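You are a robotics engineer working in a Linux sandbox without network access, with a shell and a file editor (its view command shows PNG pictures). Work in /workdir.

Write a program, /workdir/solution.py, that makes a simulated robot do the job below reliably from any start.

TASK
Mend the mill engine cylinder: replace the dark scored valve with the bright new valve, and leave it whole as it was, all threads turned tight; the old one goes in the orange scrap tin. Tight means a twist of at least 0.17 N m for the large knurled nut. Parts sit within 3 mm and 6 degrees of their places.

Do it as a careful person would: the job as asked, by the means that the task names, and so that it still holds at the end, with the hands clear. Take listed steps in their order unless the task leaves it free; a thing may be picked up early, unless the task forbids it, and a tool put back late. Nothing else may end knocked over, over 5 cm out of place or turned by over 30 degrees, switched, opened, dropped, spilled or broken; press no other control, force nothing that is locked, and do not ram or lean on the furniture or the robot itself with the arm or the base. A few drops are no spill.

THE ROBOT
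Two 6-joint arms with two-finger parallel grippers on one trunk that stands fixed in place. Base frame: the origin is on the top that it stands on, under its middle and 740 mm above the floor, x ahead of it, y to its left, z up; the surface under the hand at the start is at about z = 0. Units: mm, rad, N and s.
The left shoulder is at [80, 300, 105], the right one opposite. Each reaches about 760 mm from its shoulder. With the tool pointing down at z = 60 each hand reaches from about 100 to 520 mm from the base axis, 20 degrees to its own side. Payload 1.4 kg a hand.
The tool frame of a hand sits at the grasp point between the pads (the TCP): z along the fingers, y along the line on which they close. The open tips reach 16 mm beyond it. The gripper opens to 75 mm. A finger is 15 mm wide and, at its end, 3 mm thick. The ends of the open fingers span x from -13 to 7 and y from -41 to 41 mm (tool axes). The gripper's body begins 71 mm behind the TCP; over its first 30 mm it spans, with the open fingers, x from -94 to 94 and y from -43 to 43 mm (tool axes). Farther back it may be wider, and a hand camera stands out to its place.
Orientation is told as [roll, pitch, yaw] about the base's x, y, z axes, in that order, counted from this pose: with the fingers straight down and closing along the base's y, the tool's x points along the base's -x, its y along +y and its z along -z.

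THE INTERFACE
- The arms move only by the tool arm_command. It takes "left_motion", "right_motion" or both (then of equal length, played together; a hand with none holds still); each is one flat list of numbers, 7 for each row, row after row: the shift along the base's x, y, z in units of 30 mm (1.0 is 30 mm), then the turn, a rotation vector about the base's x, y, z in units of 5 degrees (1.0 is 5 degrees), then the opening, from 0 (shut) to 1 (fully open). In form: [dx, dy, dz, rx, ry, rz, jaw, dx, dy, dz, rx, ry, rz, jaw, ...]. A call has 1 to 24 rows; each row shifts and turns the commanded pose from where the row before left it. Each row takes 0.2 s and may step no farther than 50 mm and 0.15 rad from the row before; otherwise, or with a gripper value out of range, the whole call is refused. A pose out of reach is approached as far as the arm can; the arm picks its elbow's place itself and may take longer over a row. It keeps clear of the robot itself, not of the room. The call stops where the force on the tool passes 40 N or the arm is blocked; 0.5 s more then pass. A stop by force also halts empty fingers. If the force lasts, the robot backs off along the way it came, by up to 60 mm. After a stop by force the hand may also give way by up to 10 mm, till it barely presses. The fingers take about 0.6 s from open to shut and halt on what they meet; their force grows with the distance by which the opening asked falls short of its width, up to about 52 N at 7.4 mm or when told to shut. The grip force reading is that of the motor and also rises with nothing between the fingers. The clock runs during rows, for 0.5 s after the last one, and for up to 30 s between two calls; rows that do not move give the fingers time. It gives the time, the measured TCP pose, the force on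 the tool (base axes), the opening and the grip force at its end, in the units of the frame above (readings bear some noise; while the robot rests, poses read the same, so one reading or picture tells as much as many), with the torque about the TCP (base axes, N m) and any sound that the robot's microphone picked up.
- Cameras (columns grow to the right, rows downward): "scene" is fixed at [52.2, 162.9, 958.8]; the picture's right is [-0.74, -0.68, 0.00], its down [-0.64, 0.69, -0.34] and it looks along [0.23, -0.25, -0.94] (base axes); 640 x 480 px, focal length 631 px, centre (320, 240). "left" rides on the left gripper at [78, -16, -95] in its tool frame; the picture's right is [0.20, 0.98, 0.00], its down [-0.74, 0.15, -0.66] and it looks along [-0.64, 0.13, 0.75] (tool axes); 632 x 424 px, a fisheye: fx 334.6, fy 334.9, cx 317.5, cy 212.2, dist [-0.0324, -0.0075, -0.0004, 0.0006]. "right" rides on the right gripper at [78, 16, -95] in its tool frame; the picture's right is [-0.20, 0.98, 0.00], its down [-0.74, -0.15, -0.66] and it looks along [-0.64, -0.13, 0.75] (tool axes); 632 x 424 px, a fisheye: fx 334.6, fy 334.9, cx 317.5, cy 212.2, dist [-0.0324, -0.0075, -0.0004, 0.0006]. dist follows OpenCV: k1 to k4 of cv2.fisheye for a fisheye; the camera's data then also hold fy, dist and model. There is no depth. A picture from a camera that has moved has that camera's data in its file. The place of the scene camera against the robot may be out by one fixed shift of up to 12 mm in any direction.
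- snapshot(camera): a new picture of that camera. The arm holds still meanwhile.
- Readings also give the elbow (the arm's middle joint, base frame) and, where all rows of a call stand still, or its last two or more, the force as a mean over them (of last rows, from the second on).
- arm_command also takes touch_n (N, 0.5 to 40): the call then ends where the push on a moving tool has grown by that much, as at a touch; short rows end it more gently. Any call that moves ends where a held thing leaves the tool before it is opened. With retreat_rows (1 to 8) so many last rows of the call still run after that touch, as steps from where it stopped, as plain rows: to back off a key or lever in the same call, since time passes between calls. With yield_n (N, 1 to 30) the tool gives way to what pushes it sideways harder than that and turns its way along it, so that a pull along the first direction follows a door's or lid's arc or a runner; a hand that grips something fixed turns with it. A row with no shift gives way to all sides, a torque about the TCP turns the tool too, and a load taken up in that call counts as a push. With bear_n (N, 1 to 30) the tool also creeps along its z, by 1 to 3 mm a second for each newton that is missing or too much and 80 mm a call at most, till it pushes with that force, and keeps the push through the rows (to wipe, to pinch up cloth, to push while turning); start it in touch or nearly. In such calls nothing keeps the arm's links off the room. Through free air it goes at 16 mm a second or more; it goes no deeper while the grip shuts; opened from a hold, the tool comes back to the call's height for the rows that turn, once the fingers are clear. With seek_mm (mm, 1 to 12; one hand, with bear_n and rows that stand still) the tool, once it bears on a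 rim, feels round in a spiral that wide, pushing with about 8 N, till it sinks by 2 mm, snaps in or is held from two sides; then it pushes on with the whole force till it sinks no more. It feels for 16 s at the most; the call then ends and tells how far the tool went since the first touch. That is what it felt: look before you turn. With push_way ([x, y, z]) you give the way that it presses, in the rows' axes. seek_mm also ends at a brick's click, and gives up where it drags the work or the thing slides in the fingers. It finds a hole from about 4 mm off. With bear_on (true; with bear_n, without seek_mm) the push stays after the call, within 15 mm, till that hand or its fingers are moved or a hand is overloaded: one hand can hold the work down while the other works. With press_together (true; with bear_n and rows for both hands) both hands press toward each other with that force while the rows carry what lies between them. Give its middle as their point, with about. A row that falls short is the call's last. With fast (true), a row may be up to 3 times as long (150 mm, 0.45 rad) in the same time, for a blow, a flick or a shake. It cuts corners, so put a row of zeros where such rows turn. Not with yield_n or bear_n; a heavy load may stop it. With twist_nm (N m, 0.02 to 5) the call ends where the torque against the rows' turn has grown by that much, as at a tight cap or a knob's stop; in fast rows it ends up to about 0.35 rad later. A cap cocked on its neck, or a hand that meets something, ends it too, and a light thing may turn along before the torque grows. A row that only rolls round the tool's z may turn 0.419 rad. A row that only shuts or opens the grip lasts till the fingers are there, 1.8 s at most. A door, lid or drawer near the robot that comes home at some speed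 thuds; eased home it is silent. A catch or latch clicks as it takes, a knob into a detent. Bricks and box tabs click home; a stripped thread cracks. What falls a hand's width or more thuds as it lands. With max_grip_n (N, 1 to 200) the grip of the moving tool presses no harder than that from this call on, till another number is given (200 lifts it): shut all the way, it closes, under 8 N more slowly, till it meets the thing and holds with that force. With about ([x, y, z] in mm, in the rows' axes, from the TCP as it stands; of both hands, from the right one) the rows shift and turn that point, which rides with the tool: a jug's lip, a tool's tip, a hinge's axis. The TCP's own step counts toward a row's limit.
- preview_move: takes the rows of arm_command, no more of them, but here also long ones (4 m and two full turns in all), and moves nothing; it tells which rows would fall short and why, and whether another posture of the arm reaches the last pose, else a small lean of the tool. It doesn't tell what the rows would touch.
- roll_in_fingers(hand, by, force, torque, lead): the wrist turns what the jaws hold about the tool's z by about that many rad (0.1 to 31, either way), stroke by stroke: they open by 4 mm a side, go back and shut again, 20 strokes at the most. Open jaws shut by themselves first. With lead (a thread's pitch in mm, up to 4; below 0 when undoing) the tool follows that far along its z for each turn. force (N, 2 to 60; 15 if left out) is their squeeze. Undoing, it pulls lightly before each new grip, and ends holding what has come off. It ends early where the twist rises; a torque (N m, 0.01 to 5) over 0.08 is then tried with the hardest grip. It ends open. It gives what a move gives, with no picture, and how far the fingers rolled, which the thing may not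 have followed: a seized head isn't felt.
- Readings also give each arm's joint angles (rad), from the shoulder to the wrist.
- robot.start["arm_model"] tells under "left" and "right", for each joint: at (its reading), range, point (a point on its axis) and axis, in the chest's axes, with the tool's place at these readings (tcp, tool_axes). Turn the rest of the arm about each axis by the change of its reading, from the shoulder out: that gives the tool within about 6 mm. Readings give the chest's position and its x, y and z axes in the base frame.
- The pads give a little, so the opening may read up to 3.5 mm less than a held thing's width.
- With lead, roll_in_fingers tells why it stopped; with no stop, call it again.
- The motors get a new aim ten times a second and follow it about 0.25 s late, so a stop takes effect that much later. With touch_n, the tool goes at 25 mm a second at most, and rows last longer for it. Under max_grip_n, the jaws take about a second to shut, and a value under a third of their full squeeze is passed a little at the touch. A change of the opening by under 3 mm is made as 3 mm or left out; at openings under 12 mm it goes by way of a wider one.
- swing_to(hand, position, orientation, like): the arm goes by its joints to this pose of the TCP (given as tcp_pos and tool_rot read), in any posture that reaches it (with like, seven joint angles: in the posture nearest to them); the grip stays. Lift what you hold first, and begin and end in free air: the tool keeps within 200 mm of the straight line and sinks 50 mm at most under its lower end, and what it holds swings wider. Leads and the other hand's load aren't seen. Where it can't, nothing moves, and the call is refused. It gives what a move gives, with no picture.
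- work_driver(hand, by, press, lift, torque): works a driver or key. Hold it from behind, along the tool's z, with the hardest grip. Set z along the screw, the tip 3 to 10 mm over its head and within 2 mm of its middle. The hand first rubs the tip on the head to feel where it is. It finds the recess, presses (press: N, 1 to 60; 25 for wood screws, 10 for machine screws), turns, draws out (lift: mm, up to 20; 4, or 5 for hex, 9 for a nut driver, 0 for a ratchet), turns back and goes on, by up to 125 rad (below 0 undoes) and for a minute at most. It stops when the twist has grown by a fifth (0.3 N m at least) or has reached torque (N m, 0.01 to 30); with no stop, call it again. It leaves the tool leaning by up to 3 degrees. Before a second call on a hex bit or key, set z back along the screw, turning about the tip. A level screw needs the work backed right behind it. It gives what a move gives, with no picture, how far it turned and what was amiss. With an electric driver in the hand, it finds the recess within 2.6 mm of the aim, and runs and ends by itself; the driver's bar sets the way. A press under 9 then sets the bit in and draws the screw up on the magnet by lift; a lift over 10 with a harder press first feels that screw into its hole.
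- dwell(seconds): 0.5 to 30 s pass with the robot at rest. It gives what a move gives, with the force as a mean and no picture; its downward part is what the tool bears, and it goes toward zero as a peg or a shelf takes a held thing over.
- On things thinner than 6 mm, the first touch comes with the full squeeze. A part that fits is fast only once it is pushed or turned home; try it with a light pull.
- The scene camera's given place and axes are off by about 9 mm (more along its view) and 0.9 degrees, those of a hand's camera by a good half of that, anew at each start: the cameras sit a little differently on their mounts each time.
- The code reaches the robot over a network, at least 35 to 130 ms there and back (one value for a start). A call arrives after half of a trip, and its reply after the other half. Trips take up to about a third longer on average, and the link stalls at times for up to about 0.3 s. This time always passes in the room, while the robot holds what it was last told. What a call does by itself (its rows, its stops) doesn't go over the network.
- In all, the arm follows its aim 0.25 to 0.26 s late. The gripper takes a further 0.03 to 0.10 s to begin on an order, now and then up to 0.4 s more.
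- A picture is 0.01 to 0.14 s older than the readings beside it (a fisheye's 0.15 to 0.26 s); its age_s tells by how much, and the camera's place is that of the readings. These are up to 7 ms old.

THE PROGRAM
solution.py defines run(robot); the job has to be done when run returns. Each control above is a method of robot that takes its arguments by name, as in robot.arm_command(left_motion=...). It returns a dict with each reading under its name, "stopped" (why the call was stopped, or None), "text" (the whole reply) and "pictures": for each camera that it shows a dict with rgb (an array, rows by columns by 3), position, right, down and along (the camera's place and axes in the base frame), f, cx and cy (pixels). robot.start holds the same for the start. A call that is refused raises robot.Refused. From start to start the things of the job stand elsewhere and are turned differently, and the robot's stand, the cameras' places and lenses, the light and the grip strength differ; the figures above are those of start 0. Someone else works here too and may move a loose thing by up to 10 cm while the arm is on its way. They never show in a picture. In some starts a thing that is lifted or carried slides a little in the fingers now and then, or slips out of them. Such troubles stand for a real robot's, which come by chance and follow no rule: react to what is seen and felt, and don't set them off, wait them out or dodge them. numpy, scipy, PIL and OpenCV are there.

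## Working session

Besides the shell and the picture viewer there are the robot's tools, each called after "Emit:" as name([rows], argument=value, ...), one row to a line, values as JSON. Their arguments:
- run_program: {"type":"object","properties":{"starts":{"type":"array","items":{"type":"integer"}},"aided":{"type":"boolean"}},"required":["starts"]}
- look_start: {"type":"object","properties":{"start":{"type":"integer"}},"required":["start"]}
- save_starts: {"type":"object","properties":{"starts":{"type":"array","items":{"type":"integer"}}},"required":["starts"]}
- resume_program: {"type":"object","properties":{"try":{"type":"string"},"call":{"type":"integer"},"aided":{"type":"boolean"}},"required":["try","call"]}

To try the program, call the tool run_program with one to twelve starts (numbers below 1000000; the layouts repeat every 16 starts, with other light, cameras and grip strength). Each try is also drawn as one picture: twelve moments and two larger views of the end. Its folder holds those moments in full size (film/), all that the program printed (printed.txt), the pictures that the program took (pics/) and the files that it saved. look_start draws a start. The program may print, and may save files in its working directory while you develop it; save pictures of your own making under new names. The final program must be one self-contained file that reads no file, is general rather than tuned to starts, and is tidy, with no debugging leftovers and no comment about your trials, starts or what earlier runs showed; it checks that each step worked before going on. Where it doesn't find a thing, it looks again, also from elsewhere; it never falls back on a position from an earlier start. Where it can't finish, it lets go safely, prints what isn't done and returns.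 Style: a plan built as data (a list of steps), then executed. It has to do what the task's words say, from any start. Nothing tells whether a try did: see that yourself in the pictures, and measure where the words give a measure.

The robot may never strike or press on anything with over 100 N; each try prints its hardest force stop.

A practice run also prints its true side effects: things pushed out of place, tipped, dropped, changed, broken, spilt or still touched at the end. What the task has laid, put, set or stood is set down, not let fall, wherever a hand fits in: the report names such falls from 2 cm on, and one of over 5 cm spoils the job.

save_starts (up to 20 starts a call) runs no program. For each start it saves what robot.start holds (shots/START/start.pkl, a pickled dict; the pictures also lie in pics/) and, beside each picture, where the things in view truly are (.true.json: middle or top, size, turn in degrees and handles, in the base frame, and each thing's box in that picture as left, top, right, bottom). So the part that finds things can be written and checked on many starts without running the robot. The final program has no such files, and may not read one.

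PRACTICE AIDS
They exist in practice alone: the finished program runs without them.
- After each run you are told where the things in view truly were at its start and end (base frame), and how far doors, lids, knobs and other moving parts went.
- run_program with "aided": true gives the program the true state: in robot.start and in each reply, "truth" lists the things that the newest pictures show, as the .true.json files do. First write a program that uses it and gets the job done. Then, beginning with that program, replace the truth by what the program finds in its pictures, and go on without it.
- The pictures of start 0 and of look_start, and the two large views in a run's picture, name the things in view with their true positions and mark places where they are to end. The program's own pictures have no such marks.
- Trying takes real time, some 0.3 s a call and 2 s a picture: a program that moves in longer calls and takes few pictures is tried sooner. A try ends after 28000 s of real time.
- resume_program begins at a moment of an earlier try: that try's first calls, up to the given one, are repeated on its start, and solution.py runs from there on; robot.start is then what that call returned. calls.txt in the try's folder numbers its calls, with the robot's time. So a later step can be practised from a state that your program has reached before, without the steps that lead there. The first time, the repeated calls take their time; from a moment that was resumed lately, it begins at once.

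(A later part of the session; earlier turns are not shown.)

```bash
cd /workdir/dev; ls; wc -l src/*; cat mk.sh; cat src/60_things.py
```

```text
base0.py
c1.py
c10.py
c11.py
c12.py
c13.py
c14.py
c15.py
c16.py
c17.py
c2.py
c3.py
c4.py
c5.py
c6.py
c7.py
c8.py
c9.py
cl.py
d1.py
d2.py
d3.py
d4.py
dbg.py
dry.py
dv.py
e1.py
e2.py
e3.py
e4.py
e5.py
e6.py
e7.py
e8.py
ecommon.py
ed.py
fingba.py
fingfit.py
geo1.py
geo2.py
ins.py
insp.py
insp2.py
kin.py
lg.sh
lv.py
mk.sh
monkey.py
mont.py
old
res.py
src
state.py
t1.py
t2.py
t3.py
t4.py
t5.py
te.py
th.py
ti.py
   77 src/10_geom.py
  120 src/20_shape.py
  153 src/30_view.py
   27 src/40_calib.py
  222 src/50_arm.py
  128 src/60_things.py
   44 src/65_pose.py
  147 src/70_bench.py
  147 src/75_find.py
  194 src/80_moves.py
  421 src/85_handling.py
  365 src/90_job.py
 2045 total
#!/bin/bash
cd /workdir/dev; cat src/*.py dbg.py "$@" > ../solution.py


# ---------------------------------------------------------------- the things of the job
# Places are told in the cylinder's frame: its origin is on the table under the valve, x points to the piston rod.

BOARD_TOP, PORT_FACE, STUD_TOP, STUD_X = 12.0, 82.0, 123.0, 29.0
BOARD = ((-270, -70, 0), (270, 180, BOARD_TOP))
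TIN_INSIDE = (48, 33)
BASE_PLATE = ((-77.8, -51.8, BOARD_TOP), (77.8, 51.8, 26.3))
SEAT_RIM = ((-15, -14, PORT_FACE), (15, 14, 86.6))


def is_mat(view):
    return (view.red < -0.07) & (view.yellow > 0.01)


def is_wood(view):
    return (np.abs(view.red - 0.15) < 0.09) & (np.abs(view.yellow - 0.25) < 0.11)


def is_blue(view):
    return view.red + view.yellow < -0.33


def is_brass(view):
    return (view.yellow > 0.37) & (view.red < 0.22 + 0.25 * view.yellow)


def is_bronze(view):
    return (view.yellow > 0.12) & (np.abs(view.red - 0.25) < 0.15) & (view.grey < 4.75)


def is_steel(view):
    return np.hypot(view.red - 0.01, view.yellow - 0.01) < 0.1


def is_orange(view):
    return (view.red > 0.42) & (view.yellow > 0.22)


def cylinder_shape():
    shape = Shape().box(*BASE_PLATE).join(Shape(6).box(*BOARD)).oblong(39, 25, PORT_FACE)
    shape.solid(list(itertools.product((-39, 39), (-25, 25), (26, PORT_FACE))))
    shape.solid(list(itertools.product(*zip(*SEAT_RIM))))
    shape.rod((46.8, 0, 55.6), 8.7, 9.5, 0, ends=(1,)).rod((56.3, 0, 55.6), 3, 20, 0, ends=())
    for side in (-1, 1):
        shape.rod((46.8 * side, 0, 55.6), 25.7, -6.1 * side, 0)
        shape.rod((STUD_X * side, 0, PORT_FACE), 2.7, STUD_TOP - PORT_FACE, ends=())
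    return shape


def slab_shape(half_height, chamfer=0.0, window=None):
    shape, corners = Shape(), []
    for side in (-1, 1):
        for inset, z in ((chamfer, half_height), (0, half_height - chamfer)):
            corners += itertools.product((inset - 39, 39 - inset), (inset - 25, 25 - inset), (z * side,))
        shape.oblong(39, 25, (half_height - chamfer) * side)
        for x in (-STUD_X, STUD_X):
            shape.join(Shape(2).circle(np.array((x, 0, half_height * side)), 3.6))
        if window:
            shape.oblong(*window, half_height * side)
    return shape.solid(corners)


def nut_shape():
    shape = Shape(2).rod((0, 0, -4.8), 12.28, 11.3).rod((0, 0, -6.5), 8.6, 1.7, ends=(0,))
    return shape.circle(np.array((0, 0, 6.5)), 3.2).circle(np.array((0, 0, -6.5)), 3.2)


def valve_shape():
    shape, half = Shape(2), [(11.8, -8.3), (11.8, 3.2), (8, 3.2), (8, 8.3), (2.6, 8.3), (2.6, 3.2)]
    profile = half + [(-x, z) for x, z in half[::-1]]
    for y in (-10.7, 10.7):
        shape.outline([(x, y, z) for x, z in profile])
    for x, z in profile:
        shape.line((x, -10.7, z), (x, 10.7, z))
    for across, top in (((-11.8, 11.8), 3.2), ((2.6, 8), 8.3), ((-8, -2.6), 8.3)):
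        shape.solid(list(itertools.product(across, (-10.7, 10.7), (-8.3, top))))
    return shape


def tin_shape():
    shape = Shape(4).solid(list(itertools.product((-55, 55), (-40, 40), (-11, 11))))
    for side in (-1, 1):
        shape.line((-44, 40 * side, 11), (44, 40 * side, 11)).line((55 * side, -29, 11), (55 * side, 29, 11))
        shape.line((-44, 40 * side, -11), (44, 40 * side, -11)).line((55 * side, -29, -11), (55 * side, 29, -11))
    return shape


class Part:
    """A loose thing. Its frame sits at its middle; seat is that frame when the part is in its place.

    It looks the same after each of turns equal turns about its z. ups are the axes that may point up as it lies.
    grip_depth is how far beyond the TCP its middle is held, and mouth the height at which it meets its guide.
    """

    def __init__(self, name, shape, half, colour, ups, seat=None, grip_depth=12.5, mouth=None, turns=2):
        self.name, self.shape, self.half, self.colour = name, shape, np.array(half, float), colour
        self.ups, self.turns, self.grip_depth, self.mouth = np.array(ups, float), turns, grip_depth, mouth
        self.seat = self.frame = None if seat is None else pose(seat)
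        self.fitted = self.sure = seat is not None
        self.radius = length(self.half[:2]) if turns == 2 else half[0]
        self.boxes, self.missed = [(-self.half, self.half)], []

    def copies(self, frame):
        return [frame @ flat(0, 0, 0, 2 * np.pi * k / self.turns) for k in range(self.turns)]

    def extent(self, direction):
        """How far the part reaches from its middle along a direction in its own frame."""
        if self.turns == 2:
            return float(np.abs(direction) @ self.half)
        return float(length(direction[:2]) * self.radius + abs(direction[2]) * self.half[2])


def make_parts():
    x, y, z = np.eye(3)
    parts = [Part(f"{end} nut", nut_shape(), (12.3, 12.3, 6.5), is_brass, (z, -z, x), (stud, 0, 118.5), 12.0, 129.5, 12)
             for end, stud in (("rear", -STUD_X), ("front", STUD_X))]
    parts += [Part("plate", slab_shape(5, 0.5), (39, 25, 5), is_steel, (z,), (0, 0, 107), 14.5, 128.0),
              Part("chest", slab_shape(10, window=(17.8, 16.2)), (39, 25, 10), is_blue, (z, y, x), (0, 0, 92), 9.5, 133.0),
              Part("tin", tin_shape(), (55, 40, 11), is_orange, (z,))]
    parts += [Part(name, valve_shape(), (12, 11, 8.5), colour, (z, -z, x, y), (0, 0, 90.5), 14.5, 95.0)
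              for name, colour in (("old valve", is_bronze), ("new valve", is_brass))]
    parts = {part.name: part for part in parts}
    parts["new valve"].frame, parts["new valve"].fitted, parts["new valve"].sure = None, False, False
    parts["tin"].boxes = [((-55, -40, -11), (55, 40, -7)), ((-55, -40, -11), (-49, 40, 11)), ((49, -40, -11), (55, 40, 11)),
                          ((-55, -40, -11), (55, -34, 11)), ((-55, 34, -11), (55, 40, 11))]
    return parts
```

```bash
cd /workdir/dev; cat src/85_handling.py
```

```text
# ---------------------------------------------------------------- looking at parts


def note_frame(bench, arm, part, frame):
    """Takes in where a loose part was seen. If it lies flat, its height tells that of the hand."""
    part.frame, part.sure = levelled(frame), True
    error = frame[2, 3] - ground(bench, frame[:3, 3], part) - part.extent(part.frame[2, :3])
    if lies_flat(part.frame) and abs(error) < 7:
        part.frame[2, 3] -= error
        arm.offsets -= np.linalg.solve(arm.with_jacobian(arm.joints)[1], np.r_[UP * error, 0, 0, 0])


def watch(bench, arm, part, shift=3.0, tilt=1.0):
    """Takes a picture and brings the frame of a part in view up to date. Gives the frame as it was measured."""
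    view = bench.look(arm)
    frame, fit = fit_part(bench, [view], part, part.frame, shift, tilt if lies_flat(part.frame) else max(tilt, 3.0))
    if fit.agree < 0.34 or fit.count < 12 or colour_share(view, part, frame)[1] > 0.45:
        part.sure = part.fitted
        raise Trouble(f"the {part.name} is not where it should be")
    if not part.fitted:
        note_frame(bench, arm, part, frame)
    return frame


def viewpoints(bench, arm, part, position, yaws=()):
    """Poses of the hand from which its camera sees a place well, the best first. Their yaws differ from these."""
    room, solid, fingers = Room(bench, arm), bench.landmarks(), gripper_shape(75)
    bearing, heights = arm.bearing(position), np.array([42, 62, 90, 120]) + max(20.0, 0.6 * part.radius)
    away = length(arm.base[:2] - position[:2])
    back = unit((arm.base - position) * (1, 1, 0)) * (away - np.clip(away, 140, 490))
    asides = [np.zeros(3)] + [turn((0, 0, bearing + k * np.pi / 2))[:, 0] * 45 for k in range(4)]
    for aside, height, turned in itertools.product(asides, heights, (-45, 45, -20, 20, -70, 70, -95, 95)):
        yaw = bearing + turned * DEG
        if all(abs(yaw - other) > 60 * DEG for other in yaws):
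            tool = arm.leaning(hand_pose(position + back + aside + UP * height, yaw))
            if tool is not None and room.hand_room(tool) > 15 and not count_alike(tool, arm.barred):
                camera = tool @ arm.mount
                seen = place(inverse(camera), position)
                if (np.all(np.abs(seen[:2]) < seen[2] * np.array([0.8, 0.5]))
                        and not solid.hides(camera[:3, 3], position[None] + UP * 5, 1).any()
                        and not fingers.hides(arm.mount[:3, 3], place(inverse(tool), position[None]), 4).any()):
                    yield tool, yaw


def onlooker(bench, part, position):
    """The arm that can see a place from two sides, the main one if that can; else the nearer one."""
    for arm in sorted(bench.arms, key=lambda arm: arm is not bench.main):
        if length(arm.base[:2] - position[:2]) < 515 + part.radius:
            first = next(viewpoints(bench, arm, part, position), None)
            if first and next(viewpoints(bench, arm, part, position, first[1:]), None):
                return arm
    return min(bench.arms, key=lambda arm: length(arm.base[:2] - position[:2]))


def inspect(bench, part, position):
    """Looks for a part near a place from two sides. Gives the arm that found it there, or None."""
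    arm = onlooker(bench, part, position)
    engage(bench, arm)
    if not arm.held and arm.gap < 65:
        arm.set_jaw(75)
    views, positions, yaws = [], [], []
    for _ in range(4):
        tool, yaw = next(viewpoints(bench, arm, part, position, yaws), (None, None))
        if tool is None:
            break
        travel(bench, arm, tool)
        view = bench.look(arm)
        near = [(score - length(spot - position) / 100, spot) for score, spot in spots(bench, view, part)
                if score > 0.3 and length(spot - position) < 130]
        if not near:
            return None
        spot = max(near, key=lambda choice: choice[0])[1]
        if length(spot - position) > 15 + 0.3 * part.radius:
            views, positions, yaws = [], [], []
        else:
            views, positions, yaws = views + [view], positions + [spot], yaws + [yaw]
        position = spot
        if len(views) == 2:
            break
    if not views:
        return None
    frame, agree, support = work_out_pose(bench, views, part, positions)
    share = max(colour_share(view, part, frame)[0] for view in views)
    if share < 0.2 or agree < 0.52 - 0.25 * min(share, 0.6):
        return None
    rival = next((other for other in bench.parts.values()
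                  if other.colour is part.colour and other.turns != part.turns and not other.fitted), None)
    if rival and work_out_pose(bench, views, rival, positions).support > support:
        return None
    if part.turns > 2 and abs(frame[2, 2]) > 0.75:
        frame = right_side_up(views, frame)
    note_frame(bench, arm, part, nearest_copy(part, frame, frame if part.frame is None else part.frame))
    part.fitted = sits_in_place(part, levelled(frame))
    return arm


def leads(bench, part):
    """Places worth a close look: where the part was last, then whatever wider pictures show."""
    def best(views):
        found = [(length(spot - last) / 900 - score, spot) for view in views for score, spot in spots(bench, view, part)
                 if score > 0.4 and all(length(spot - arm.base) > 95 for arm in bench.arms)]
        return [spot for _, spot in sorted(found, key=lambda choice: choice[0])[:4]]

    last = np.zeros(3) if part.frame is None else part.frame[:3, 3]
    if part.frame is not None:
        yield np.r_[last[:2], ground(bench, last, part) + part.half[2]]
    for arm in bench.arms:
        retire(bench, arm)
    yield from best([bench.overview()])
    for arm in sorted(bench.arms, key=lambda arm: arm is not bench.main):
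        engage(bench, arm)
        yield from best(look_round(bench, arm, 0.45 * length(arm.base), (-1.6, -0.8, 0, 0.8, 1.6))
                        + look_round(bench, arm, 0, (1.5, 0, -1.5)))


def neighbours(bench, part, within):
    """The loose parts, other than the tin, that lie close to a part."""
    return [other for other in bench.loose(but=part) if part.frame is not None and other.name != "tin"
            and length((other.frame - part.frame)[:2, 3]) < part.radius + other.radius + within]


def locate(bench, part):
    """Finds out where a part is and how it lies, and looks again at the parts that it may have struck."""
    struck, tried = neighbours(bench, part, 30), []
    for doubtful in [part, *struck]:
        doubtful.sure = doubtful.fitted = False
    for position in leads(bench, part):
        if all(length(position - earlier) > 12 for earlier in tried):
            tried.append(position)
            if inspect(bench, part, position):
                break
    else:
        for other in bench.loose():
            other.sure = False
        raise Trouble(f"the {part.name} is nowhere to be seen")
    for other in dict.fromkeys(struck + neighbours(bench, part, 30)):
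        other.sure = False
        inspect(bench, other, other.frame[:3, 3])


def line_up(bench, arm, goal_of, within, part=None):
    """Looks and corrects till the hand is at the pose that goal_of gives."""
    for _ in range(5):
        if part is None or part.fitted:
            bench.look(arm)
        else:
            watch(bench, arm, part)
        goal = goal_of()
        if goal is None:
            raise Trouble(f"the {arm.side} hand cannot reach its goal")
        miss = step_between(arm.tool, goal)
        if length(miss[:3]) < within and length(miss[3:]) < 1.5 * within * DEG:
            break
        if length(miss[:3]) > 4:
            arm.slide(goal, 6)
        arm.settle(goal, 0.7 * within)
        if max(length(miss[:3]), length(step_between(arm.tool, goal)[:3])) < 2.5 * within:
            break
    if length(step_between(arm.tool, goal)[:3]) > 2 + 1.5 * within:
        raise Trouble(f"the {arm.side} hand is held up")


# ---------------------------------------------------------------- taking and setting down


def close_on(arm, part, width, force=200):
    arm.set_jaw(0, max_grip_n=force)
    if not -4 < arm.gap - width < 2.5:
        part.sure = False
        raise Trouble(f"the fingers did not close on the {part.name}")


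def let_go(arm, spare=14):
    part, arm.held = arm.held, None
    if part:
        part.frame = arm.tool @ arm.grip
    arm.set_jaw(arm.gap + spare, relax=True)


def rise(arm, height, pace=10.0):
    arm.slide(arm.lifted(arm.tool, height), pace)


def grips(part):
    """The ways to take a part as it lies, as its frames in the tool's; those with the hand most upright come first."""
    found = []
    sides = [hand_pose((0, 0, 0), yaw) for yaw in np.arange(0, 360, 90 if part.turns == 2 else 30) * DEG]
    for side in sides + [pose(axes=turn((way * np.pi / 2, 0, 0))) for way in (-1, 1)]:
        for pitch in np.arange(0, 360, 5) * DEG:
            axes = side[:3, :3] @ turn((0, pitch, 0))
            upright = -part.frame[2, :3] @ axes[:, 2]
            if upright > np.cos(41 * DEG) and part.extent(axes[:, 1]) < 30:
                found += [(extra - 40 * upright, pose((0, 0, part.grip_depth + extra), axes.T)) for extra in (0, 2)]
    return [grip for _, grip in sorted(found, key=lambda choice: choice[0])]


def width_of(part, grip):
    return 2 * part.extent(grip[1, :3])


def grasp(bench, arm, part, grip):
    """Takes a part with this grip and lifts it clear."""
    def goal(height=0.0):
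        return arm.backed(part.frame @ inverse(grip), height)

    engage(bench, arm)
    part.missed.append(goal())
    arm.set_jaw(Room(bench, arm, part).opening(part.frame @ inverse(grip), width_of(part, grip)) or 75)
    travel(bench, arm, goal(HOVER))
    if part.fitted:
        bench.look(arm)
    else:
        watch(bench, arm, part, 4.0)
    arm.slide(goal(1.5 * part.half[2] + 6), 8)
    line_up(bench, arm, lambda: goal(1.5 * part.half[2] + 6), 2.0, part)
    arm.slide(goal(), 5)
    line_up(bench, arm, goal, 1.0, part)
    close_on(arm, part, width_of(part, grip))
    arm.held, arm.grip, part.missed = part, inverse(arm.tool) @ part.frame, []
    arm.grip[1, 3] = 0
    if part.fitted:
        part.fitted = False
        draw_off(arm, part)
    else:
        rise(arm, HOVER)
    bench.look(arm)


def draw_off(arm, part):
    """Lifts the held part straight off its guide."""
    start, lift = arm.tool, part.mouth + 4 - (arm.tool @ arm.grip)[2, 3]
    for height in np.linspace(0, lift, int(np.ceil(lift / 12)) + 1)[1:]:
        arm.slide(arm.lifted(start, height), 4)
        arm.settle(arm.lifted(start, height), 1.2, 2)
    arm.slide(arm.lifted(start, lift + 12), 6)


def touch_down(arm, goal, most):
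    """Lowers the hand towards goal and on, by most at the most, till something bears it. Gives its height over goal."""
    while arm.tool[2, 3] > goal[2, 3] - most:
        before = arm.tool[2, 3]
        arm.slide(shifted(goal, UP * (before - 4.5 - goal[2, 3])), 1.5)
        if before - arm.tool[2, 3] < 1.6:
            break
    return arm.tool[2, 3] - goal[2, 3]


def resting_tool(arm, part, grip, spot, axes):
    """The pose of a hand with these axes at which the part in its grip just rests on spot."""
    middle = spot + UP * part.extent((axes @ grip[:3, :3])[2])
    return pose(middle - axes @ grip[:3, 3], axes)


def put_down(bench, arm, spot_of, axes, holder=None):
    """Sets the held part down on the point that spot_of gives, which may lie in a holder."""
    part = arm.held

    def goal(height=0.0):
        return arm.lifted(resting_tool(arm, part, arm.grip, spot_of(), axes), height)

    travel(bench, arm, goal(HOVER))
    if holder:
        watch(bench, arm, holder, 5.0)
    else:
        bench.look(arm)
    arm.slide(goal(4), 6)
    if touch_down(arm, goal(), 10) > 7:
        bench.clutter.append(spot_of())
        raise Trouble(f"something lies where the {part.name} was to go")
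    let_go(arm)
    part.frame = levelled(part.frame, 50 * DEG)
    part.frame[2, 3] = spot_of()[2] + part.extent(part.frame[2, :3])
    arm.slide(arm.backed(arm.tool, HOVER), 8)


def free_spots(bench, arms, part, margin=28):
    """Points of the board and the mat with room for a part, handy for these arms, the best first.

    Seen from the cylinder they lie beside the other parts, so that no part is carried over another.
    """
    points = np.array(list(itertools.product(np.arange(-250, 260, 10.0), np.arange(-190, 170, 10.0), [0])))
    points[:, 2] = ground(bench, points, part)
    room = Room(bench, arms[0], part)
    room.boxes = room.boxes[2:]
    score = np.minimum(room.distance(points + UP * 10) - part.radius, margin) - 0.04 * np.linalg.norm(points, axis=1)
    score -= 0.04 * np.maximum(points[:, 1], -40)
    from_edge = np.abs(np.maximum(np.abs(points[:, 0]) - 270, np.abs(points[:, 1] - 55) - 125))
    score += 16 * (points[:, 2] == BOARD_TOP) - 99 * (from_edge < part.radius + 8) - 99 * (points[:, 2] > BOARD_TOP)
    score -= 0.3 * np.maximum(190 - np.linalg.norm(points[:, :2] - arms[0].root[:2, 3], axis=1), 0)
    for other in bench.loose(but=part):
        there = other.frame[:2, 3]
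        apart = np.minimum(np.arccos(unit(points[:, :2]) @ unit(there)), np.pi / 2)
        beside = np.minimum(np.linalg.norm(points[:, :2], axis=1), length(there)) * np.sin(apart)
        score += 0.45 * np.minimum(beside - 0.75 * (other.radius + part.radius) - 14, 0)
    for arm in arms:
        away = np.linalg.norm(points[:, :2] - arm.base[:2], axis=1)
        score -= 0.12 * np.maximum(away - 320, 0) + 0.3 * np.maximum(210 - away, 0) + 99 * (away > 455)
    return points[np.argsort(-score)[:12]]


def set_aside(bench, arm):
    """Sets the held part down on a free spot, as it is held."""
    part, room = arm.held, Room(bench, arm)
    for spot in free_spots(bench, [arm], part):
        for turned in (0, 30, -30, 60, -60):
            axes = hand_pose(spot, arm.bearing((0, 0)) + turned * DEG)[:3, :3]
            axes = levelled(pose(axes=axes) @ arm.grip, 50 * DEG)[:3, :3] @ arm.grip[:3, :3].T
            if room.opening(shifted(resting_tool(arm, part, arm.grip, spot, axes), UP * 4), arm.gap):
                return put_down(bench, arm, lambda: spot, axes)
    raise Trouble(f"there is no free spot for the {part.name}")


def turns_to_go(part, up):
    """How many quarter turns a part needs to stand upright, once it has settled with up (in its own frame) on top."""
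    if abs(up[2]) < np.abs(up[:2]).max():
        return 1
    return 2 if up[2] < 0 and part.ups[:, 2].min() < 0 else 0


def relay(bench, part, receiver):
    """Moves a part to a free spot in the receiver's reach, tipping it towards upright. Tells whether a hand could."""
    plans, to_go = [], turns_to_go(part, part.frame[2, :3])
    for arm in bench.arms:
        room, spot = Room(bench, arm, part), free_spots(bench, [arm, receiver], part, 65)[0]
        effort = 25 * (arm is not receiver) + 25 * (not arm.calibrated)
        effort += max(0.0, length(arm.base[:2] - part.frame[:2, 3]) - 480)
        hands = [hand_pose(spot, arm.bearing(spot) + turned * DEG, pitch * DEG)[:3, :3]
                 for turned in (90, -90, 60, -60, 0) for pitch in range(-40, 41, 5)]
        for grip in grips(part):
            tool = part.frame @ inverse(grip)
            if room.opening(tool, width_of(part, grip)):
                spare = min(room.finger_room(shifted(tool, UP * 6), width_of(part, grip) + 9), room.body_room(tool), 8)
                cost = 2 * grip[2, 3] - 3 * spare + 40 * count_alike(tool, part.missed + arm.barred) + effort
                for order, axes in enumerate(hands):
                    up = axes[2] @ grip[:3, :3]
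                    off_flat = np.arccos(min(1.0, max(abs(up[2]), np.abs(up[:2]).max()))) / DEG
                    slant = slant_of(tool) + slant_of(axes)
                    no_better = np.trace(axes.T @ tool[:3, :3]) > 2 or turns_to_go(part, up) >= to_go > 0
                    if off_flat < 26 and not (no_better and length(spot[:2] - part.frame[:2, 3]) < 40):
                        plans.append((cost + 100 * turns_to_go(part, up) + off_flat + 0.3 * slant + 0.1 * order,
                                      arm, room, spot, grip, axes))
    for _, arm, room, spot, grip, axes in sorted(plans, key=lambda plan: plan[0]):
        if room.opening(shifted(resting_tool(arm, part, grip, spot, axes), UP), width_of(part, grip)):
            grasp(bench, arm, part, grip)
            put_down(bench, arm, lambda: spot, axes)
            part.sure = False
            return True
    return False


def pushes(bench, arm, part, by):
    """Level pushes that would take a part farther into the open, as (cost, way, the hand's pose behind the part).

    A slab that stands on its edge is pushed near its top, to lay it over.
    """
    middle, room, above_ground = part.frame[:3, 3], Room(bench, arm, part), Room(bench, arm, part)
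    above_ground.boxes, tall = room.boxes[2:], part.extent(part.frame[2, :3])
    on_edge = tall > 20 and abs(part.frame[2, 2]) < 0.3
    corners = place(part.frame, CORNERS * part.half) + 2 * UP
    leans = [np.zeros(3)] + [tilt * DEG * way for tilt in (-30, 30) for way in np.eye(3)[:2]]
    for angle in np.arange(0, 360, 15) * DEG:
        way = turn((0, 0, angle))[:, 0]
        path = [room.distance(corners + way * along).min() for along in np.linspace(0, by, 6)]
        if min(path) > min(path[0], 1.5) - 2.5 and (not on_edge or abs(way @ part.frame[:3, 2]) > 0.97):
            gain = min(above_ground.distance((middle + way * by)[None])[0] - part.radius, 30)
            behind = middle - way * (part.extent(way @ part.frame[:3, :3]) + 13) + UP * (tall - 6) * on_edge
            for height, lean, turned in itertools.product((-1.5, 3.5), leans, range(-90, 91, 30)):
                axes = turn(lean) @ hand_pose(behind, arm.bearing(behind) + turned * DEG)[:3, :3]
                tool = pose(behind + UP * height - FINGER_TIP * axes[:, 2], axes)
                again = count_alike(tool, part.missed + arm.barred)
                yield 0.3 * slant_of(tool) + height + 0.03 * abs(turned) + 30 * again - gain, way, tool


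def shove(bench, part, by=40.0):
    """Pushes a part that no hand can take out into the open with the fingertips."""
    for arm in sorted(bench.arms, key=lambda arm: arm is not bench.main):
        before, after = Room(bench, arm), Room(bench, arm, part)
        for _, way, tool in sorted(pushes(bench, arm, part, by + 10), key=lambda push: push[0]):
            if before.opening(tool, 0) and all(after.opening(shifted(tool, way * k * by), 0) for k in (0.4, 0.8, 1.2)):
                part.missed.append(tool)
                engage(bench, arm)
                arm.set_jaw(9)
                travel(bench, arm, arm.lifted(tool, HOVER))
                bench.look(arm)
                arm.slide(tool, 5)
                line_up(bench, arm, lambda: tool, 1.5)
                part.frame, part.sure = shifted(part.frame, way * by), False
                arm.slide(shifted(tool, way * 1.2 * by), 3)
                arm.slide(shifted(tool, way * by), 3)
                return rise(arm, HOVER)
    part.sure = False
    raise Trouble(f"neither hand can get at the {part.name}")


def fetch(bench, arm, part, suits):
    """Gets a part into a hand with a grip that suits, moving and turning it first if need be."""
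    for other in bench.arms:
        if other.held and (other is not arm or other.held is not part or not suits(other.grip)):
            set_aside(bench, other)
    for _ in range(8):
        if arm.held:
            return
        if not part.sure:
            locate(bench, part)
        room = Room(bench, arm, part)
        usable = [grip for grip in grips(part)
                  if suits(grip) and room.opening(part.frame @ inverse(grip), width_of(part, grip))]
        if usable:
            grasp(bench, arm, part, min(usable, key=lambda grip: awkwardness(arm, part, grip)))
        elif not any(relay(bench, thing, arm) for thing in [part] + neighbours(bench, part, 12) if thing.sure):
            shove(bench, part)
    if not arm.held:
        raise Trouble(f"the {part.name} cannot be got into the hand")


def awkwardness(arm, part, grip):
    tool = part.frame @ inverse(grip)
    roll = arm.solve(tool)[0][5]
    return slant_of(grip) + 3 * grip[2, 3] + 2 * abs(roll) + 8 * count_alike(tool, part.missed + arm.barred)
```

```bash
cd /workdir/dev; cat src/90_job.py src/75_find.py
```

```text
# ---------------------------------------------------------------- the steps

THREAD_PITCH, THREAD_LENGTH, HALF_STROKE, NUT_OPENING = 1.0, 6.0, 1.9, 42.0
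STROKE_CLIMB = THREAD_PITCH * HALF_STROKE / np.pi
RUN_DOWN_GRIP, TIGHT = 25.0, 0.37
SEARCH = ((0, 0), (0, 0), (1.2, 0), (-1.2, 0), (0, 1.2), (0, -1.2), (2.2, 0), (-2.2, 0), (0, 0), (0, 2.2), (0, -2.2))


def find_cylinder(bench, _):
    """Finds the cylinder, and learns how the nearer arm truly stands to it."""
    for camera in ("scene", "left", "right"):
        frame, score = spot_cylinder(View(bench.robot.snapshot(camera=camera)["pictures"][camera]))
        if score > 0.5:
            break
    else:
        for arm in bench.arms:
            arm.follow([arm.joints + (0.35 * np.sign(arm.axes[0, 2] * -arm.pivots[0, 1]), -0.2, 0, 0, 0, 0)])
        raise Trouble("no camera shows the cylinder")
    bench.assume_cylinder(frame)
    arm = bench.main = min(bench.arms, key=lambda arm: length(arm.base))
    if not arm.calibrated:
        calibrate(bench, arm)
    views = look_round(bench, arm, 50, (0,)) + look_round(bench, arm, 0, (1.4, -1.4))
    if np.median([view.agree for view in views]) < 0.5:
        raise Trouble("the cylinder is not where it seemed to be")


def survey(bench, _):
    """Notes roughly where the tin and the new valve are, to keep clear of them."""
    views = [bench.overview(), bench.look(bench.main)]
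    engage(bench, bench.main)
    views.append(bench.overview())
    for part in (bench.parts["tin"], bench.parts["new valve"]):
        found = [spot for view in views for spot in spots(bench, view, part) if spot[0] > 0.4]
        if found:
            part.frame = pose(max(found, key=lambda spot: spot[0] - length(spot[1]) / 900)[1])


def arc(arm, centre, yaws, heights):
    """The joint path that turns the hand about an upright through centre."""
    count = int(abs(yaws[1] - yaws[0]) / 0.39) + 1
    stops = zip(np.linspace(*yaws, count + 1)[1:], np.linspace(*heights, count + 1)[1:])
    return [arm.joints_for(arm.lifted(hand_pose((*centre[:2], z), yaw), 0)) for yaw, z in stops]


def stroke_ends(arm, nut):
    """The lowest and highest yaw of the hand at a nut."""
    middle = arm.bearing(nut.seat[:3, 3]) + arm.offsets[5] * arm.axes[5, 2]
    return middle - HALF_STROKE, middle + HALF_STROKE


def straddle(bench, arm, nut, height, yaw):
    """Brings the open fingers round a nut on its stud."""
    goal = hand_pose((*nut.seat[:2, 3], height), yaw)
    arm.set_jaw(NUT_OPENING)
    if length(step_between(arm.tool, goal)[:3]) > 10:
        travel(bench, arm, arm.lifted(goal, 155 - height))
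        bench.look(arm)
        arm.slide(goal, 8)
    else:
        arm.follow(arc(arm, goal[:3, 3], (arm.heading(arm.tool), yaw), (height, height)), fast=True)
    line_up(bench, arm, lambda: goal, 1.0)


def rises_when_pulled(arm, gripped_at):
    """Pulls lightly on a nut. Tells whether it comes up over the height at which it was gripped."""
    aim = arm.aim.copy()
    arm.play([arm.joints_for(arm.lifted(arm.tool_at(aim), 9), aim)])
    if arm.tool[2, 3] - gripped_at > 2.1:
        return True
    arm.play([aim])
    return False


def unscrew(bench, nut):
    """Undoes a nut stroke by stroke, till it follows a light pull."""
    arm, centre = bench.main, nut.seat[:3, 3]
    low, high = stroke_ends(arm, nut)
    for _ in range(20):
        height = nut.frame[2, 3] + nut.grip_depth - 0.5
        straddle(bench, arm, nut, height, low)
        close_on(arm, nut, 2 * nut.radius)
        gripped_at = arm.tool[2, 3]
        arm.follow(arc(arm, centre, (low, high), (height, height + STROKE_CLIMB)), fast=True)
        nut.frame = shifted(nut.seat, UP * min(nut.frame[2, 3] + STROKE_CLIMB - centre[2], THREAD_LENGTH))
        if nut.frame[2, 3] > centre[2] + THREAD_LENGTH - 1 and rises_when_pulled(arm, gripped_at):
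            arm.held, arm.grip, nut.fitted = nut, pose((0, 0, nut.grip_depth - 1), DOWN), False
            arm.slide(arm.lifted(hand_pose((*centre[:2], 155), high), 0), 5)
            bench.look(arm)
            return
    raise Trouble(f"the {nut.name} does not come off")


def seat_tool(arm, part, grip, height):
    """The handiest pose of the hand at which a part in this grip is over its seat, at a height."""
    frame = pose((*part.seat[:2, 3], height))
    if part.turns > 2:
        return frame @ flat(0, 0, 0, stroke_ends(arm, part)[1] - 0.1 - yaw_of(grip[:3, :3].T @ DOWN)) @ inverse(grip)
    tools = [copy @ inverse(grip) for copy in part.copies(frame)]
    return min(tools, key=lambda tool: abs(arm.heading(tool) - arm.bearing(tool[:3, 3])))


def fits_seat(arm, part, grip):
    """Whether a grip can take a part to its seat."""
    squarely = part.turns > 2 or abs(grip[1, 1]) > 0.99
    upright = slant_of(grip) < (6 if part.turns > 2 else 16)
    return squarely and upright and all(arm.reaches(seat_tool(arm, part, grip, height), 0.0)
                                        for height in (part.seat[2, 3], part.mouth + 2))


def take_off(bench, part):
    """Takes a part off the cylinder and sets it aside."""
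    arm = bench.main
    if not part.sure:
        locate(bench, part)
    engage(bench, arm)
    if part.fitted and part.turns > 2:
        unscrew(bench, part)
    elif part.frame[2, 3] > PORT_FACE:
        fetch(bench, arm, part, lambda grip: not part.fitted or fits_seat(arm, part, grip))
    if arm.held:
        set_aside(bench, arm)
        watch(bench, arm, part, 4.0)


def in_tin(bench, part):
    tin = bench.parts["tin"]
    inner = place(inverse(tin.frame), part.frame[:3, 3])
    return tin.sure and part.sure and not part.fitted and np.all(np.abs(inner) < (46, 31, 11))


def tin_plan(bench, arm, part, grip):
    """A point of the tin's floor (in the tin's frame) and axes of the hand with which it can set a part there."""
    tin, room = bench.parts["tin"], Room(bench, arm, part)
    for inner in ((0, 0, -7), (18, 0, -7), (-18, 0, -7)):
        spot = place(tin.frame, inner)
        for turned in (0, -30, 30, -60, 60, -90, 90):
            tool = arm.leaning(hand_pose(spot + UP * (part.half[2] + grip[2, 3] + 8), arm.bearing(spot) + turned * DEG))
            if tool is not None and slant_of(tool) < 30:
                if room.opening(shifted(resting_tool(arm, part, grip, spot, tool[:3, :3]), UP), width_of(part, grip)):
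                    return inner, tool[:3, :3]
    return None


def scrap(bench, part):
    """Takes a part out of the cylinder and lays it in the tin."""
    tin, arm = bench.parts["tin"], bench.main
    if not tin.sure:
        locate(bench, tin)
    if part.fitted:
        fetch(bench, arm, part, lambda grip: fits_seat(arm, part, grip))
    elif not part.sure:
        locate(bench, part)
    if arm.held or not in_tin(bench, part):
        upright = pose((0, 0, part.grip_depth), DOWN)
        arm = next((arm for arm in sorted(bench.arms, key=lambda arm: arm is not bench.main)
                    if tin_plan(bench, arm, part, upright)), None)
        if arm is None:
            raise Trouble("neither hand reaches the tin")
        fetch(bench, arm, part, lambda grip: tin_plan(bench, arm, part, grip) is not None)
        engage(bench, arm)
        inner, axes = tin_plan(bench, arm, part, arm.grip) or tin_plan(bench, arm, part, upright)
        put_down(bench, arm, lambda: place(tin.frame, inner), axes, tin)
        watch(bench, arm, part, 4.0, 3.0)
        if not in_tin(bench, part):
            raise Trouble(f"the {part.name} is not in the tin")


def ease_in(bench, arm, part, rest_height):
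    """Lowers the held part into or onto its guide, feeling for the way in. Tells whether it rests at rest_height."""
    def goal(height, aside=(0, 0)):
        return arm.lifted(shifted(seat_tool(arm, part, arm.grip, height), (*aside, 0)), 0)

    def height():
        return (arm.tool @ arm.grip)[2, 3]

    entry = max(part.mouth - 6, rest_height)
    entered = (part.mouth + entry) / 2
    for aside in SEARCH:
        arm.slide(goal(part.mouth + 4.5, aside), 4)
        line_up(bench, arm, lambda: goal(part.mouth + 2, aside), 0.5)
        touch_down(arm, goal(entry, aside), 2)
        bench.look(arm, trust_grip=True)
        if height() < entered:
            break
        entered = max(entered, min(height() - 3.2, part.mouth - 1))
    else:
        return False
    while height() > rest_height + 8:
        before = height()
        arm.slide(goal(max(before - 12, rest_height + 4)), 3)
        if before - height() < 1.5:
            break
    if abs(touch_down(arm, goal(rest_height), 6)) > 3:
        bench.look(arm)
    return abs(height() - rest_height) < 4


def insert(bench, part, rest_height):
    """Fetches a part and lets go of it in or on its guide."""
    arm = bench.main
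    fetch(bench, arm, part, lambda grip: fits_seat(arm, part, grip))
    engage(bench, arm)
    travel(bench, arm, arm.lifted(seat_tool(arm, part, arm.grip, max(part.mouth + 14, STUD_TOP + 18)), 0))
    bench.look(arm)
    if not fits_seat(arm, part, arm.grip):
        raise Trouble(f"the {part.name} has slid in the fingers")
    if not ease_in(bench, arm, part, rest_height):
        draw_off(arm, part)
        start_afresh(bench, arm, "does not go in")
    let_go(arm, 17)


def start_afresh(bench, arm, mishap):
    """Sets the held part down, so that the next try begins with a new look and a new grip."""
    part = arm.held
    set_aside(bench, arm)
    part.sure = False
    raise Trouble(f"the {part.name} {mishap}")


def seating_error(bench, arm, part):
    """Looks from two sides at a part that was just put in. Gives its error as a share of what is allowed."""
    views = [bench.look(arm)]
    travel(bench, arm, arm.leaning(hand_pose(UP * 150, arm.heading(arm.tool) + np.pi / 2)))
    views.append(bench.look(arm))
    seat = nearest_copy(part, part.seat, part.frame)
    part.frame, fit = fit_part(bench, views, part, seat, 1.5, 2.5, 0.3)
    if fit.agree < 0.34:
        part.sure = False
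        raise Trouble(f"the {part.name} is not where it should be")
    miss = step_between(seat, part.frame)
    return max(length(miss[:2]) / 3, miss[2] / 2, length(miss[3:]) / (6 * DEG))


def put_back(bench, part):
    """Puts a part in its place on the cylinder."""
    arm = bench.main
    if not part.sure:
        locate(bench, part)
    if not part.fitted:
        insert(bench, part, part.seat[2, 3])
        arm.slide(arm.lifted(arm.tool, 25), 6)
        if seating_error(bench, arm, part) > 0.85:
            raise Trouble(f"the {part.name} does not sit right")
    part.fitted, part.frame = True, part.seat


def pull_tight(bench, arm, nut, height):
    """Turns a nut on slowly with the hardest grip. Tells whether the twist rose and held."""
    low, high = stroke_ends(arm, nut)
    yaw, twists = (low + high) / 2 + 0.7, [0.0] * 3
    straddle(bench, arm, nut, height, yaw)
    close_on(arm, nut, 2 * nut.radius)
    while len(twists) < 60 and np.median(twists[-3:]) < TIGHT:
        arm.follow(arc(arm, nut.seat[:3, 3], (yaw, yaw - 0.03), (height, height)))
        yaw, twists = yaw - 0.03, twists + [arm.torque[2]]
    arm.set_jaw(NUT_OPENING, relax=True)
    return np.median(twists[-3:]) >= TIGHT


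def run_down(bench, arm, nut):
    """Turns a nut on stroke by stroke with a light grip, then tight. Tells whether it came tight."""
    centre, (low, high) = nut.seat[:3, 3], stroke_ends(arm, nut)
    height = centre[2] + nut.grip_depth + 1
    for _ in range(20):
        straddle(bench, arm, nut, height, high)
        close_on(arm, nut, 2 * nut.radius, RUN_DOWN_GRIP)
        press = 2.0 if nut.frame[2, 3] > centre[2] + THREAD_LENGTH - 1.5 else 0.6
        path = arc(arm, centre, (high, low), (height - press + 0.6, height - press))
        free = arm.follow(path, fast=True, twist_nm=0.14)
        nut.frame = shifted(nut.seat, UP * max(nut.frame[2, 3] - centre[2] - STROKE_CLIMB, 0))
        if (not free or arm.torque[2] > 0.2) and pull_tight(bench, arm, nut, height):
            return True
    arm.set_jaw(NUT_OPENING, relax=True)
    return False


def screw_on(bench, nut):
    """Sets a nut on its stud, runs it down and turns it tight."""
    arm, centre = bench.main, nut.seat[:3, 3]
    if not nut.sure:
        locate(bench, nut)
    if not nut.fitted:
        insert(bench, nut, centre[2] + THREAD_LENGTH)
        nut.fitted, nut.frame = True, shifted(nut.seat, UP * THREAD_LENGTH)
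    tight = run_down(bench, arm, nut)
    nut.frame = shifted(nut.seat, (nut.frame[:3, 3] - centre) / 2)
    arm.slide(arm.lifted(arm.tool, 22), 6)
    over = watch(bench, arm, nut, 2.5)[2, 3] - centre[2]
    if over > 2 or not tight:
        nut.frame = shifted(nut.seat, UP * over)
        unscrew(bench, nut)
        start_afresh(bench, arm, "does not come down tight")
    nut.frame = nut.seat


def check_scrap(bench, part):
    """Makes sure that a part still lies in the tin."""
    if not any(arm.held for arm in bench.arms):
        locate(bench, bench.parts["tin"])
    scrap(bench, part)


def stand_clear(bench, _):
    back_off(bench)
    for arm in bench.arms:
        if arm.held:
            set_aside(bench, arm)
        retire(bench, arm)


# ---------------------------------------------------------------- the plan

PLAN = [
    (find_cylinder, None, "find the cylinder"),
    (survey, None, "look over the bench"),
    (take_off, "rear nut", "take off the rear nut"),
    (take_off, "front nut", "take off the front nut"),
    (take_off, "plate", "take off the plate"),
    (take_off, "chest", "take off the chest"),
    (scrap, "old valve", "lay the old valve in the tin"),
    (put_back, "new valve", "seat the new valve"),
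    (put_back, "chest", "put the chest back"),
    (put_back, "plate", "put the plate back"),
    (screw_on, "rear nut", "screw the rear nut on tight"),
    (screw_on, "front nut", "screw the front nut on tight"),
    (check_scrap, "old valve", "see that the old valve is in the tin"),
    (stand_clear, None, "take the hands clear"),
]


def back_off(bench):
    """Frees the hands from whatever they were at."""
    for arm in bench.arms:
        if not arm.held and arm.gap < 60:
            let_go(arm, 18)
        if bench.main and Room(bench, arm).hand_room(arm.tool) < 12:
            rise(arm, 30, 5)


def carry_out(bench, step, part_name, tries=8):
    """Runs a step, again after a mishap. Tells whether it worked."""
    for attempt in range(tries):
        try:
            if attempt:
                back_off(bench)
            step(bench, bench.parts.get(part_name))
            return True
        except (Trouble, bench.robot.Refused) as trouble:
            print(f"{step.__name__}: {trouble}")
    return False


def run(robot):
    bench = Bench(robot)
    for index, (step, part_name, _) in enumerate(PLAN):
        if not carry_out(bench, step, part_name):
            if bench.main:
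                carry_out(bench, stand_clear, None, 3)
            print("Not done: " + "; ".join(words for _, _, words in PLAN[index:-1]))
            return
    print("The cylinder is mended.")


# ---------------------------------------------------------------- finding loose parts


def ground(bench, points, part):
    """The height of the surface on which a part would lie at these points."""
    top = max([PORT_FACE] + [slab.seat[2, 3] + slab.half[2] for slab in map(bench.parts.get, ("chest", "plate"))
                             if slab.fitted and slab is not part])
    height, tin = np.zeros(np.shape(points)[:-1]), bench.parts["tin"]
    for low, high in (BOARD, BASE_PLATE, ((-39, -25), (39, 25, top))):
        height[np.all((points[..., :2] > low[:2]) & (points[..., :2] < high[:2]), axis=-1)] = high[2]
    if tin.sure and part is not tin:
        height[np.all(np.abs(place(inverse(tin.frame), points)[..., :2]) < TIN_INSIDE, axis=-1)] = tin.frame[2, 3] - 7
    return height


def spots(bench, view, part):
    """Places at which a picture shows a blob of the part's colour and size, as (score, position), best first."""
    def blurred(image, width):
        return cv2.GaussianBlur(image, (0, 0), width * part.radius / cell)

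    cell = 2.5
    points = np.moveaxis(np.mgrid[-390:390:cell, -400:195:cell, 0:1][..., 0], 0, -1)
    points[..., 2] = ground(bench, points, part) + part.half[2]
    local = place(inverse(view.frame), points)
    likeness = np.where(is_mat(view) | is_wood(view), 0, 0.3) + 0.7 * part.colour(view)
    likeness = view.sample(likeness.astype(np.float32), view.pixels(local))
    some = likeness > 0
    likeness[some] *= view.clear(local[some], bench.covers(view, part, 2.5))
    if part.colour is is_steel:
        likeness[points[..., 2] == BASE_PLATE[1][2] + part.half[2]] *= 0.3
    score = 2 * (blurred(likeness, 0.45) - blurred(likeness, 1.2))
    peaks = (score > 0.12) & (score >= cv2.dilate(score, np.ones((int(2.2 * part.radius / cell),) * 2)))
    middles = blurred(likeness[..., None] ** 3 * points, 1.2)[peaks] / blurred(likeness ** 3, 1.2)[peaks][:, None]
    middles[:, 2] = points[peaks][:, 2]
    return sorted(zip(score[peaks], middles), key=lambda spot: -spot[0])


def resting_axes(part, leaning):
    """The ways in which a part may lie: flat on a face, or else leaning on something."""
    leans = [np.eye(3)] if not leaning else [turn(tilt * DEG * np.array([np.cos(way), np.sin(way), 0]))
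                                             for tilt in (20, 36) for way in np.arange(8) * np.pi / 4]
    for up in part.ups:
        upright = turn(np.cross(up, UP) * np.pi / 2) if up[2] == 0 else np.diag([1, up[2], up[2]])
        for yaw in np.arange(0, 360 / part.turns if up[2] else 360, 15 if leaning else 7.5):
            yield from (lean @ turn((0, 0, yaw * DEG)) @ upright for lean in leans)


def nearest_to_rays(views, points, guess):
    """The point nearest to the rays from the cameras through these points, held weakly to a guess."""
    matrix, pull = 0.02 * np.eye(3), 0.02 * guess
    for view, point in zip(views, points):
        ray = unit(point - view.frame[:3, 3])
        across = np.eye(3) - np.outer(ray, ray)
        matrix, pull = matrix + across, pull + across @ point
    return np.linalg.solve(matrix, pull)


def colour_share(view, part, frame):
    """How much of the part's picture at this frame has its colour, and how much shows the bare table."""
    grid = np.array(list(itertools.product(np.linspace(-0.65, 0.65, 7), repeat=3))) * part.half
    points = place(inverse(view.frame) @ frame, grid)
    pixels = view.pixels(points[view.clear(points)]).round().astype(int)
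    if len(pixels) < 20:
        return 0.0, 1.0
    own = part.colour(view)[pixels[:, 1], pixels[:, 0]]
    return own.mean(), ((is_mat(view) | is_wood(view))[pixels[:, 1], pixels[:, 0]] & ~own).mean()


def fit_part(bench, views, part, frame, shift, tilt, slip=1.5):
    """Lays a part's edges on those in the views. The cameras of all but the last may be out of place by slip."""
    def frames_of(values):
        errors = [*values[6:].reshape(-1, 3), np.zeros(3)]
        return [inverse(shifted(view.frame, error)) @ nudged(frame, values[:6]) for view, error in zip(views, errors)]

    sights = [(view, functools.partial(view.edges, part.shape, covers=bench.covers(view, part, 0.5))) for view in views]
    yaw = 0.01 if part.turns > 2 and abs(frame[2, 2]) > 0.9 else 4
    fit = fit_edges(sights, frames_of, [shift, shift, 0.7 * shift, tilt * DEG, tilt * DEG, yaw * DEG]
                    + [slip] * (3 * len(views) - 3))
    return nudged(frame, fit.values[:6]), fit


Finding = collections.namedtuple("Finding", "frame agree support")


def work_out_pose(bench, views, part, positions):
    """How a part lies that shows near these positions in these views, and how well that is borne out."""
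    patches = [Patch(view, position, part.radius, 4 + 0.3 * part.radius, 1.5) for view, position in zip(views, positions)]
    results = []
    for leaning in (False, True) if part.seat is not None else (False,):
        guesses = []
        for axes in resting_axes(part, leaning):
            scores, shifts = zip(*[patch.support(part.shape, pose(position, axes))
                                   for patch, position in zip(patches, positions)])
            guesses.append((sum(scores), axes, np.add(positions, shifts)))
        tried = []
        for _, axes, points in sorted(guesses, key=lambda guess: -guess[0]):
            if len(tried) < 6 and all(length(turn_vector(copy[:3, :3].T @ other)) > 20 * DEG
                                      for other in tried for copy in part.copies(pose(axes=axes))):
                tried.append(axes)
                rest = np.r_[points[-1, :2], ground(bench, points[-1], part) + part.extent(axes[2])]
                frame, fit = fit_part(bench, views, part, pose(nearest_to_rays(views, points, rest), axes), 2,
                                      8 if leaning else 0.7)
                agree = fit.agree * (bench.cylinder.depth(place(frame, 0.9 * CORNERS * part.half)) < 7)
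                results.append(Finding(frame, agree, (agree - 0.3) * fit.count * (0.9 if leaning else 1)))
    return max(results, key=lambda result: result.support)


def right_side_up(views, frame):
    """The frame of a nut that lies on a face, turned over if need be: its underside has a boss, its top is plain."""
    frame = frame @ pose(axes=DOWN) if frame[2, 2] < 0 else frame
    radius, angle = np.meshgrid(np.arange(5.5, 10.6, 0.5), np.arange(0, 360, 10) * DEG)
    spokes = place(frame, np.stack([radius * np.cos(angle), radius * np.sin(angle), np.full_like(angle, 6.5)], -1))
    for view in views:
        grey = view.sample(view.grey, view.project(spokes))
        ridges = np.abs(grey[:, 4:] + grey[:, :-4] - 2 * grey[:, 2:-2]).max(axis=1)
        if np.percentile(ridges * view.clear(place(inverse(view.frame), spokes[:, -1])), 80) > 0.11:
            return frame @ pose(axes=DOWN)
    return frame


def levelled(frame, within=7 * DEG):
    """The frame set flat on its nearest face, if it is nearly so."""
    axis = np.abs(frame[2, :3]).argmax()
    lean = np.cross(frame[:3, axis] * np.sign(frame[2, axis]), UP)
    if length(lean) > np.sin(within):
        return frame.copy()
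    return nudged(frame, np.r_[0, 0, 0, unit(lean) * np.arcsin(length(lean))])


def lies_flat(frame):
    return np.abs(frame[2, :3]).max() > 0.9999


def sits_in_place(part, frame):
    """Whether a part at this frame is on its seat or, if it is a nut, on its stud."""
    if part.seat is None:
        return False
    miss = step_between(part.seat, nearest_copy(part, frame, part.seat))
    if part.turns > 2:
        return length(miss[:2]) < 3.5 and abs(miss[2] - 3) < 6 and frame[2, 2] > 0.9
    return length(miss[:2]) < 2.5 and abs(miss[2]) < 2 and length(miss[3:]) < 4.5 * DEG


def nearest_copy(part, frame, like):
    return min(part.copies(frame), key=lambda copy: length(step_between(copy, like)[3:]))
```

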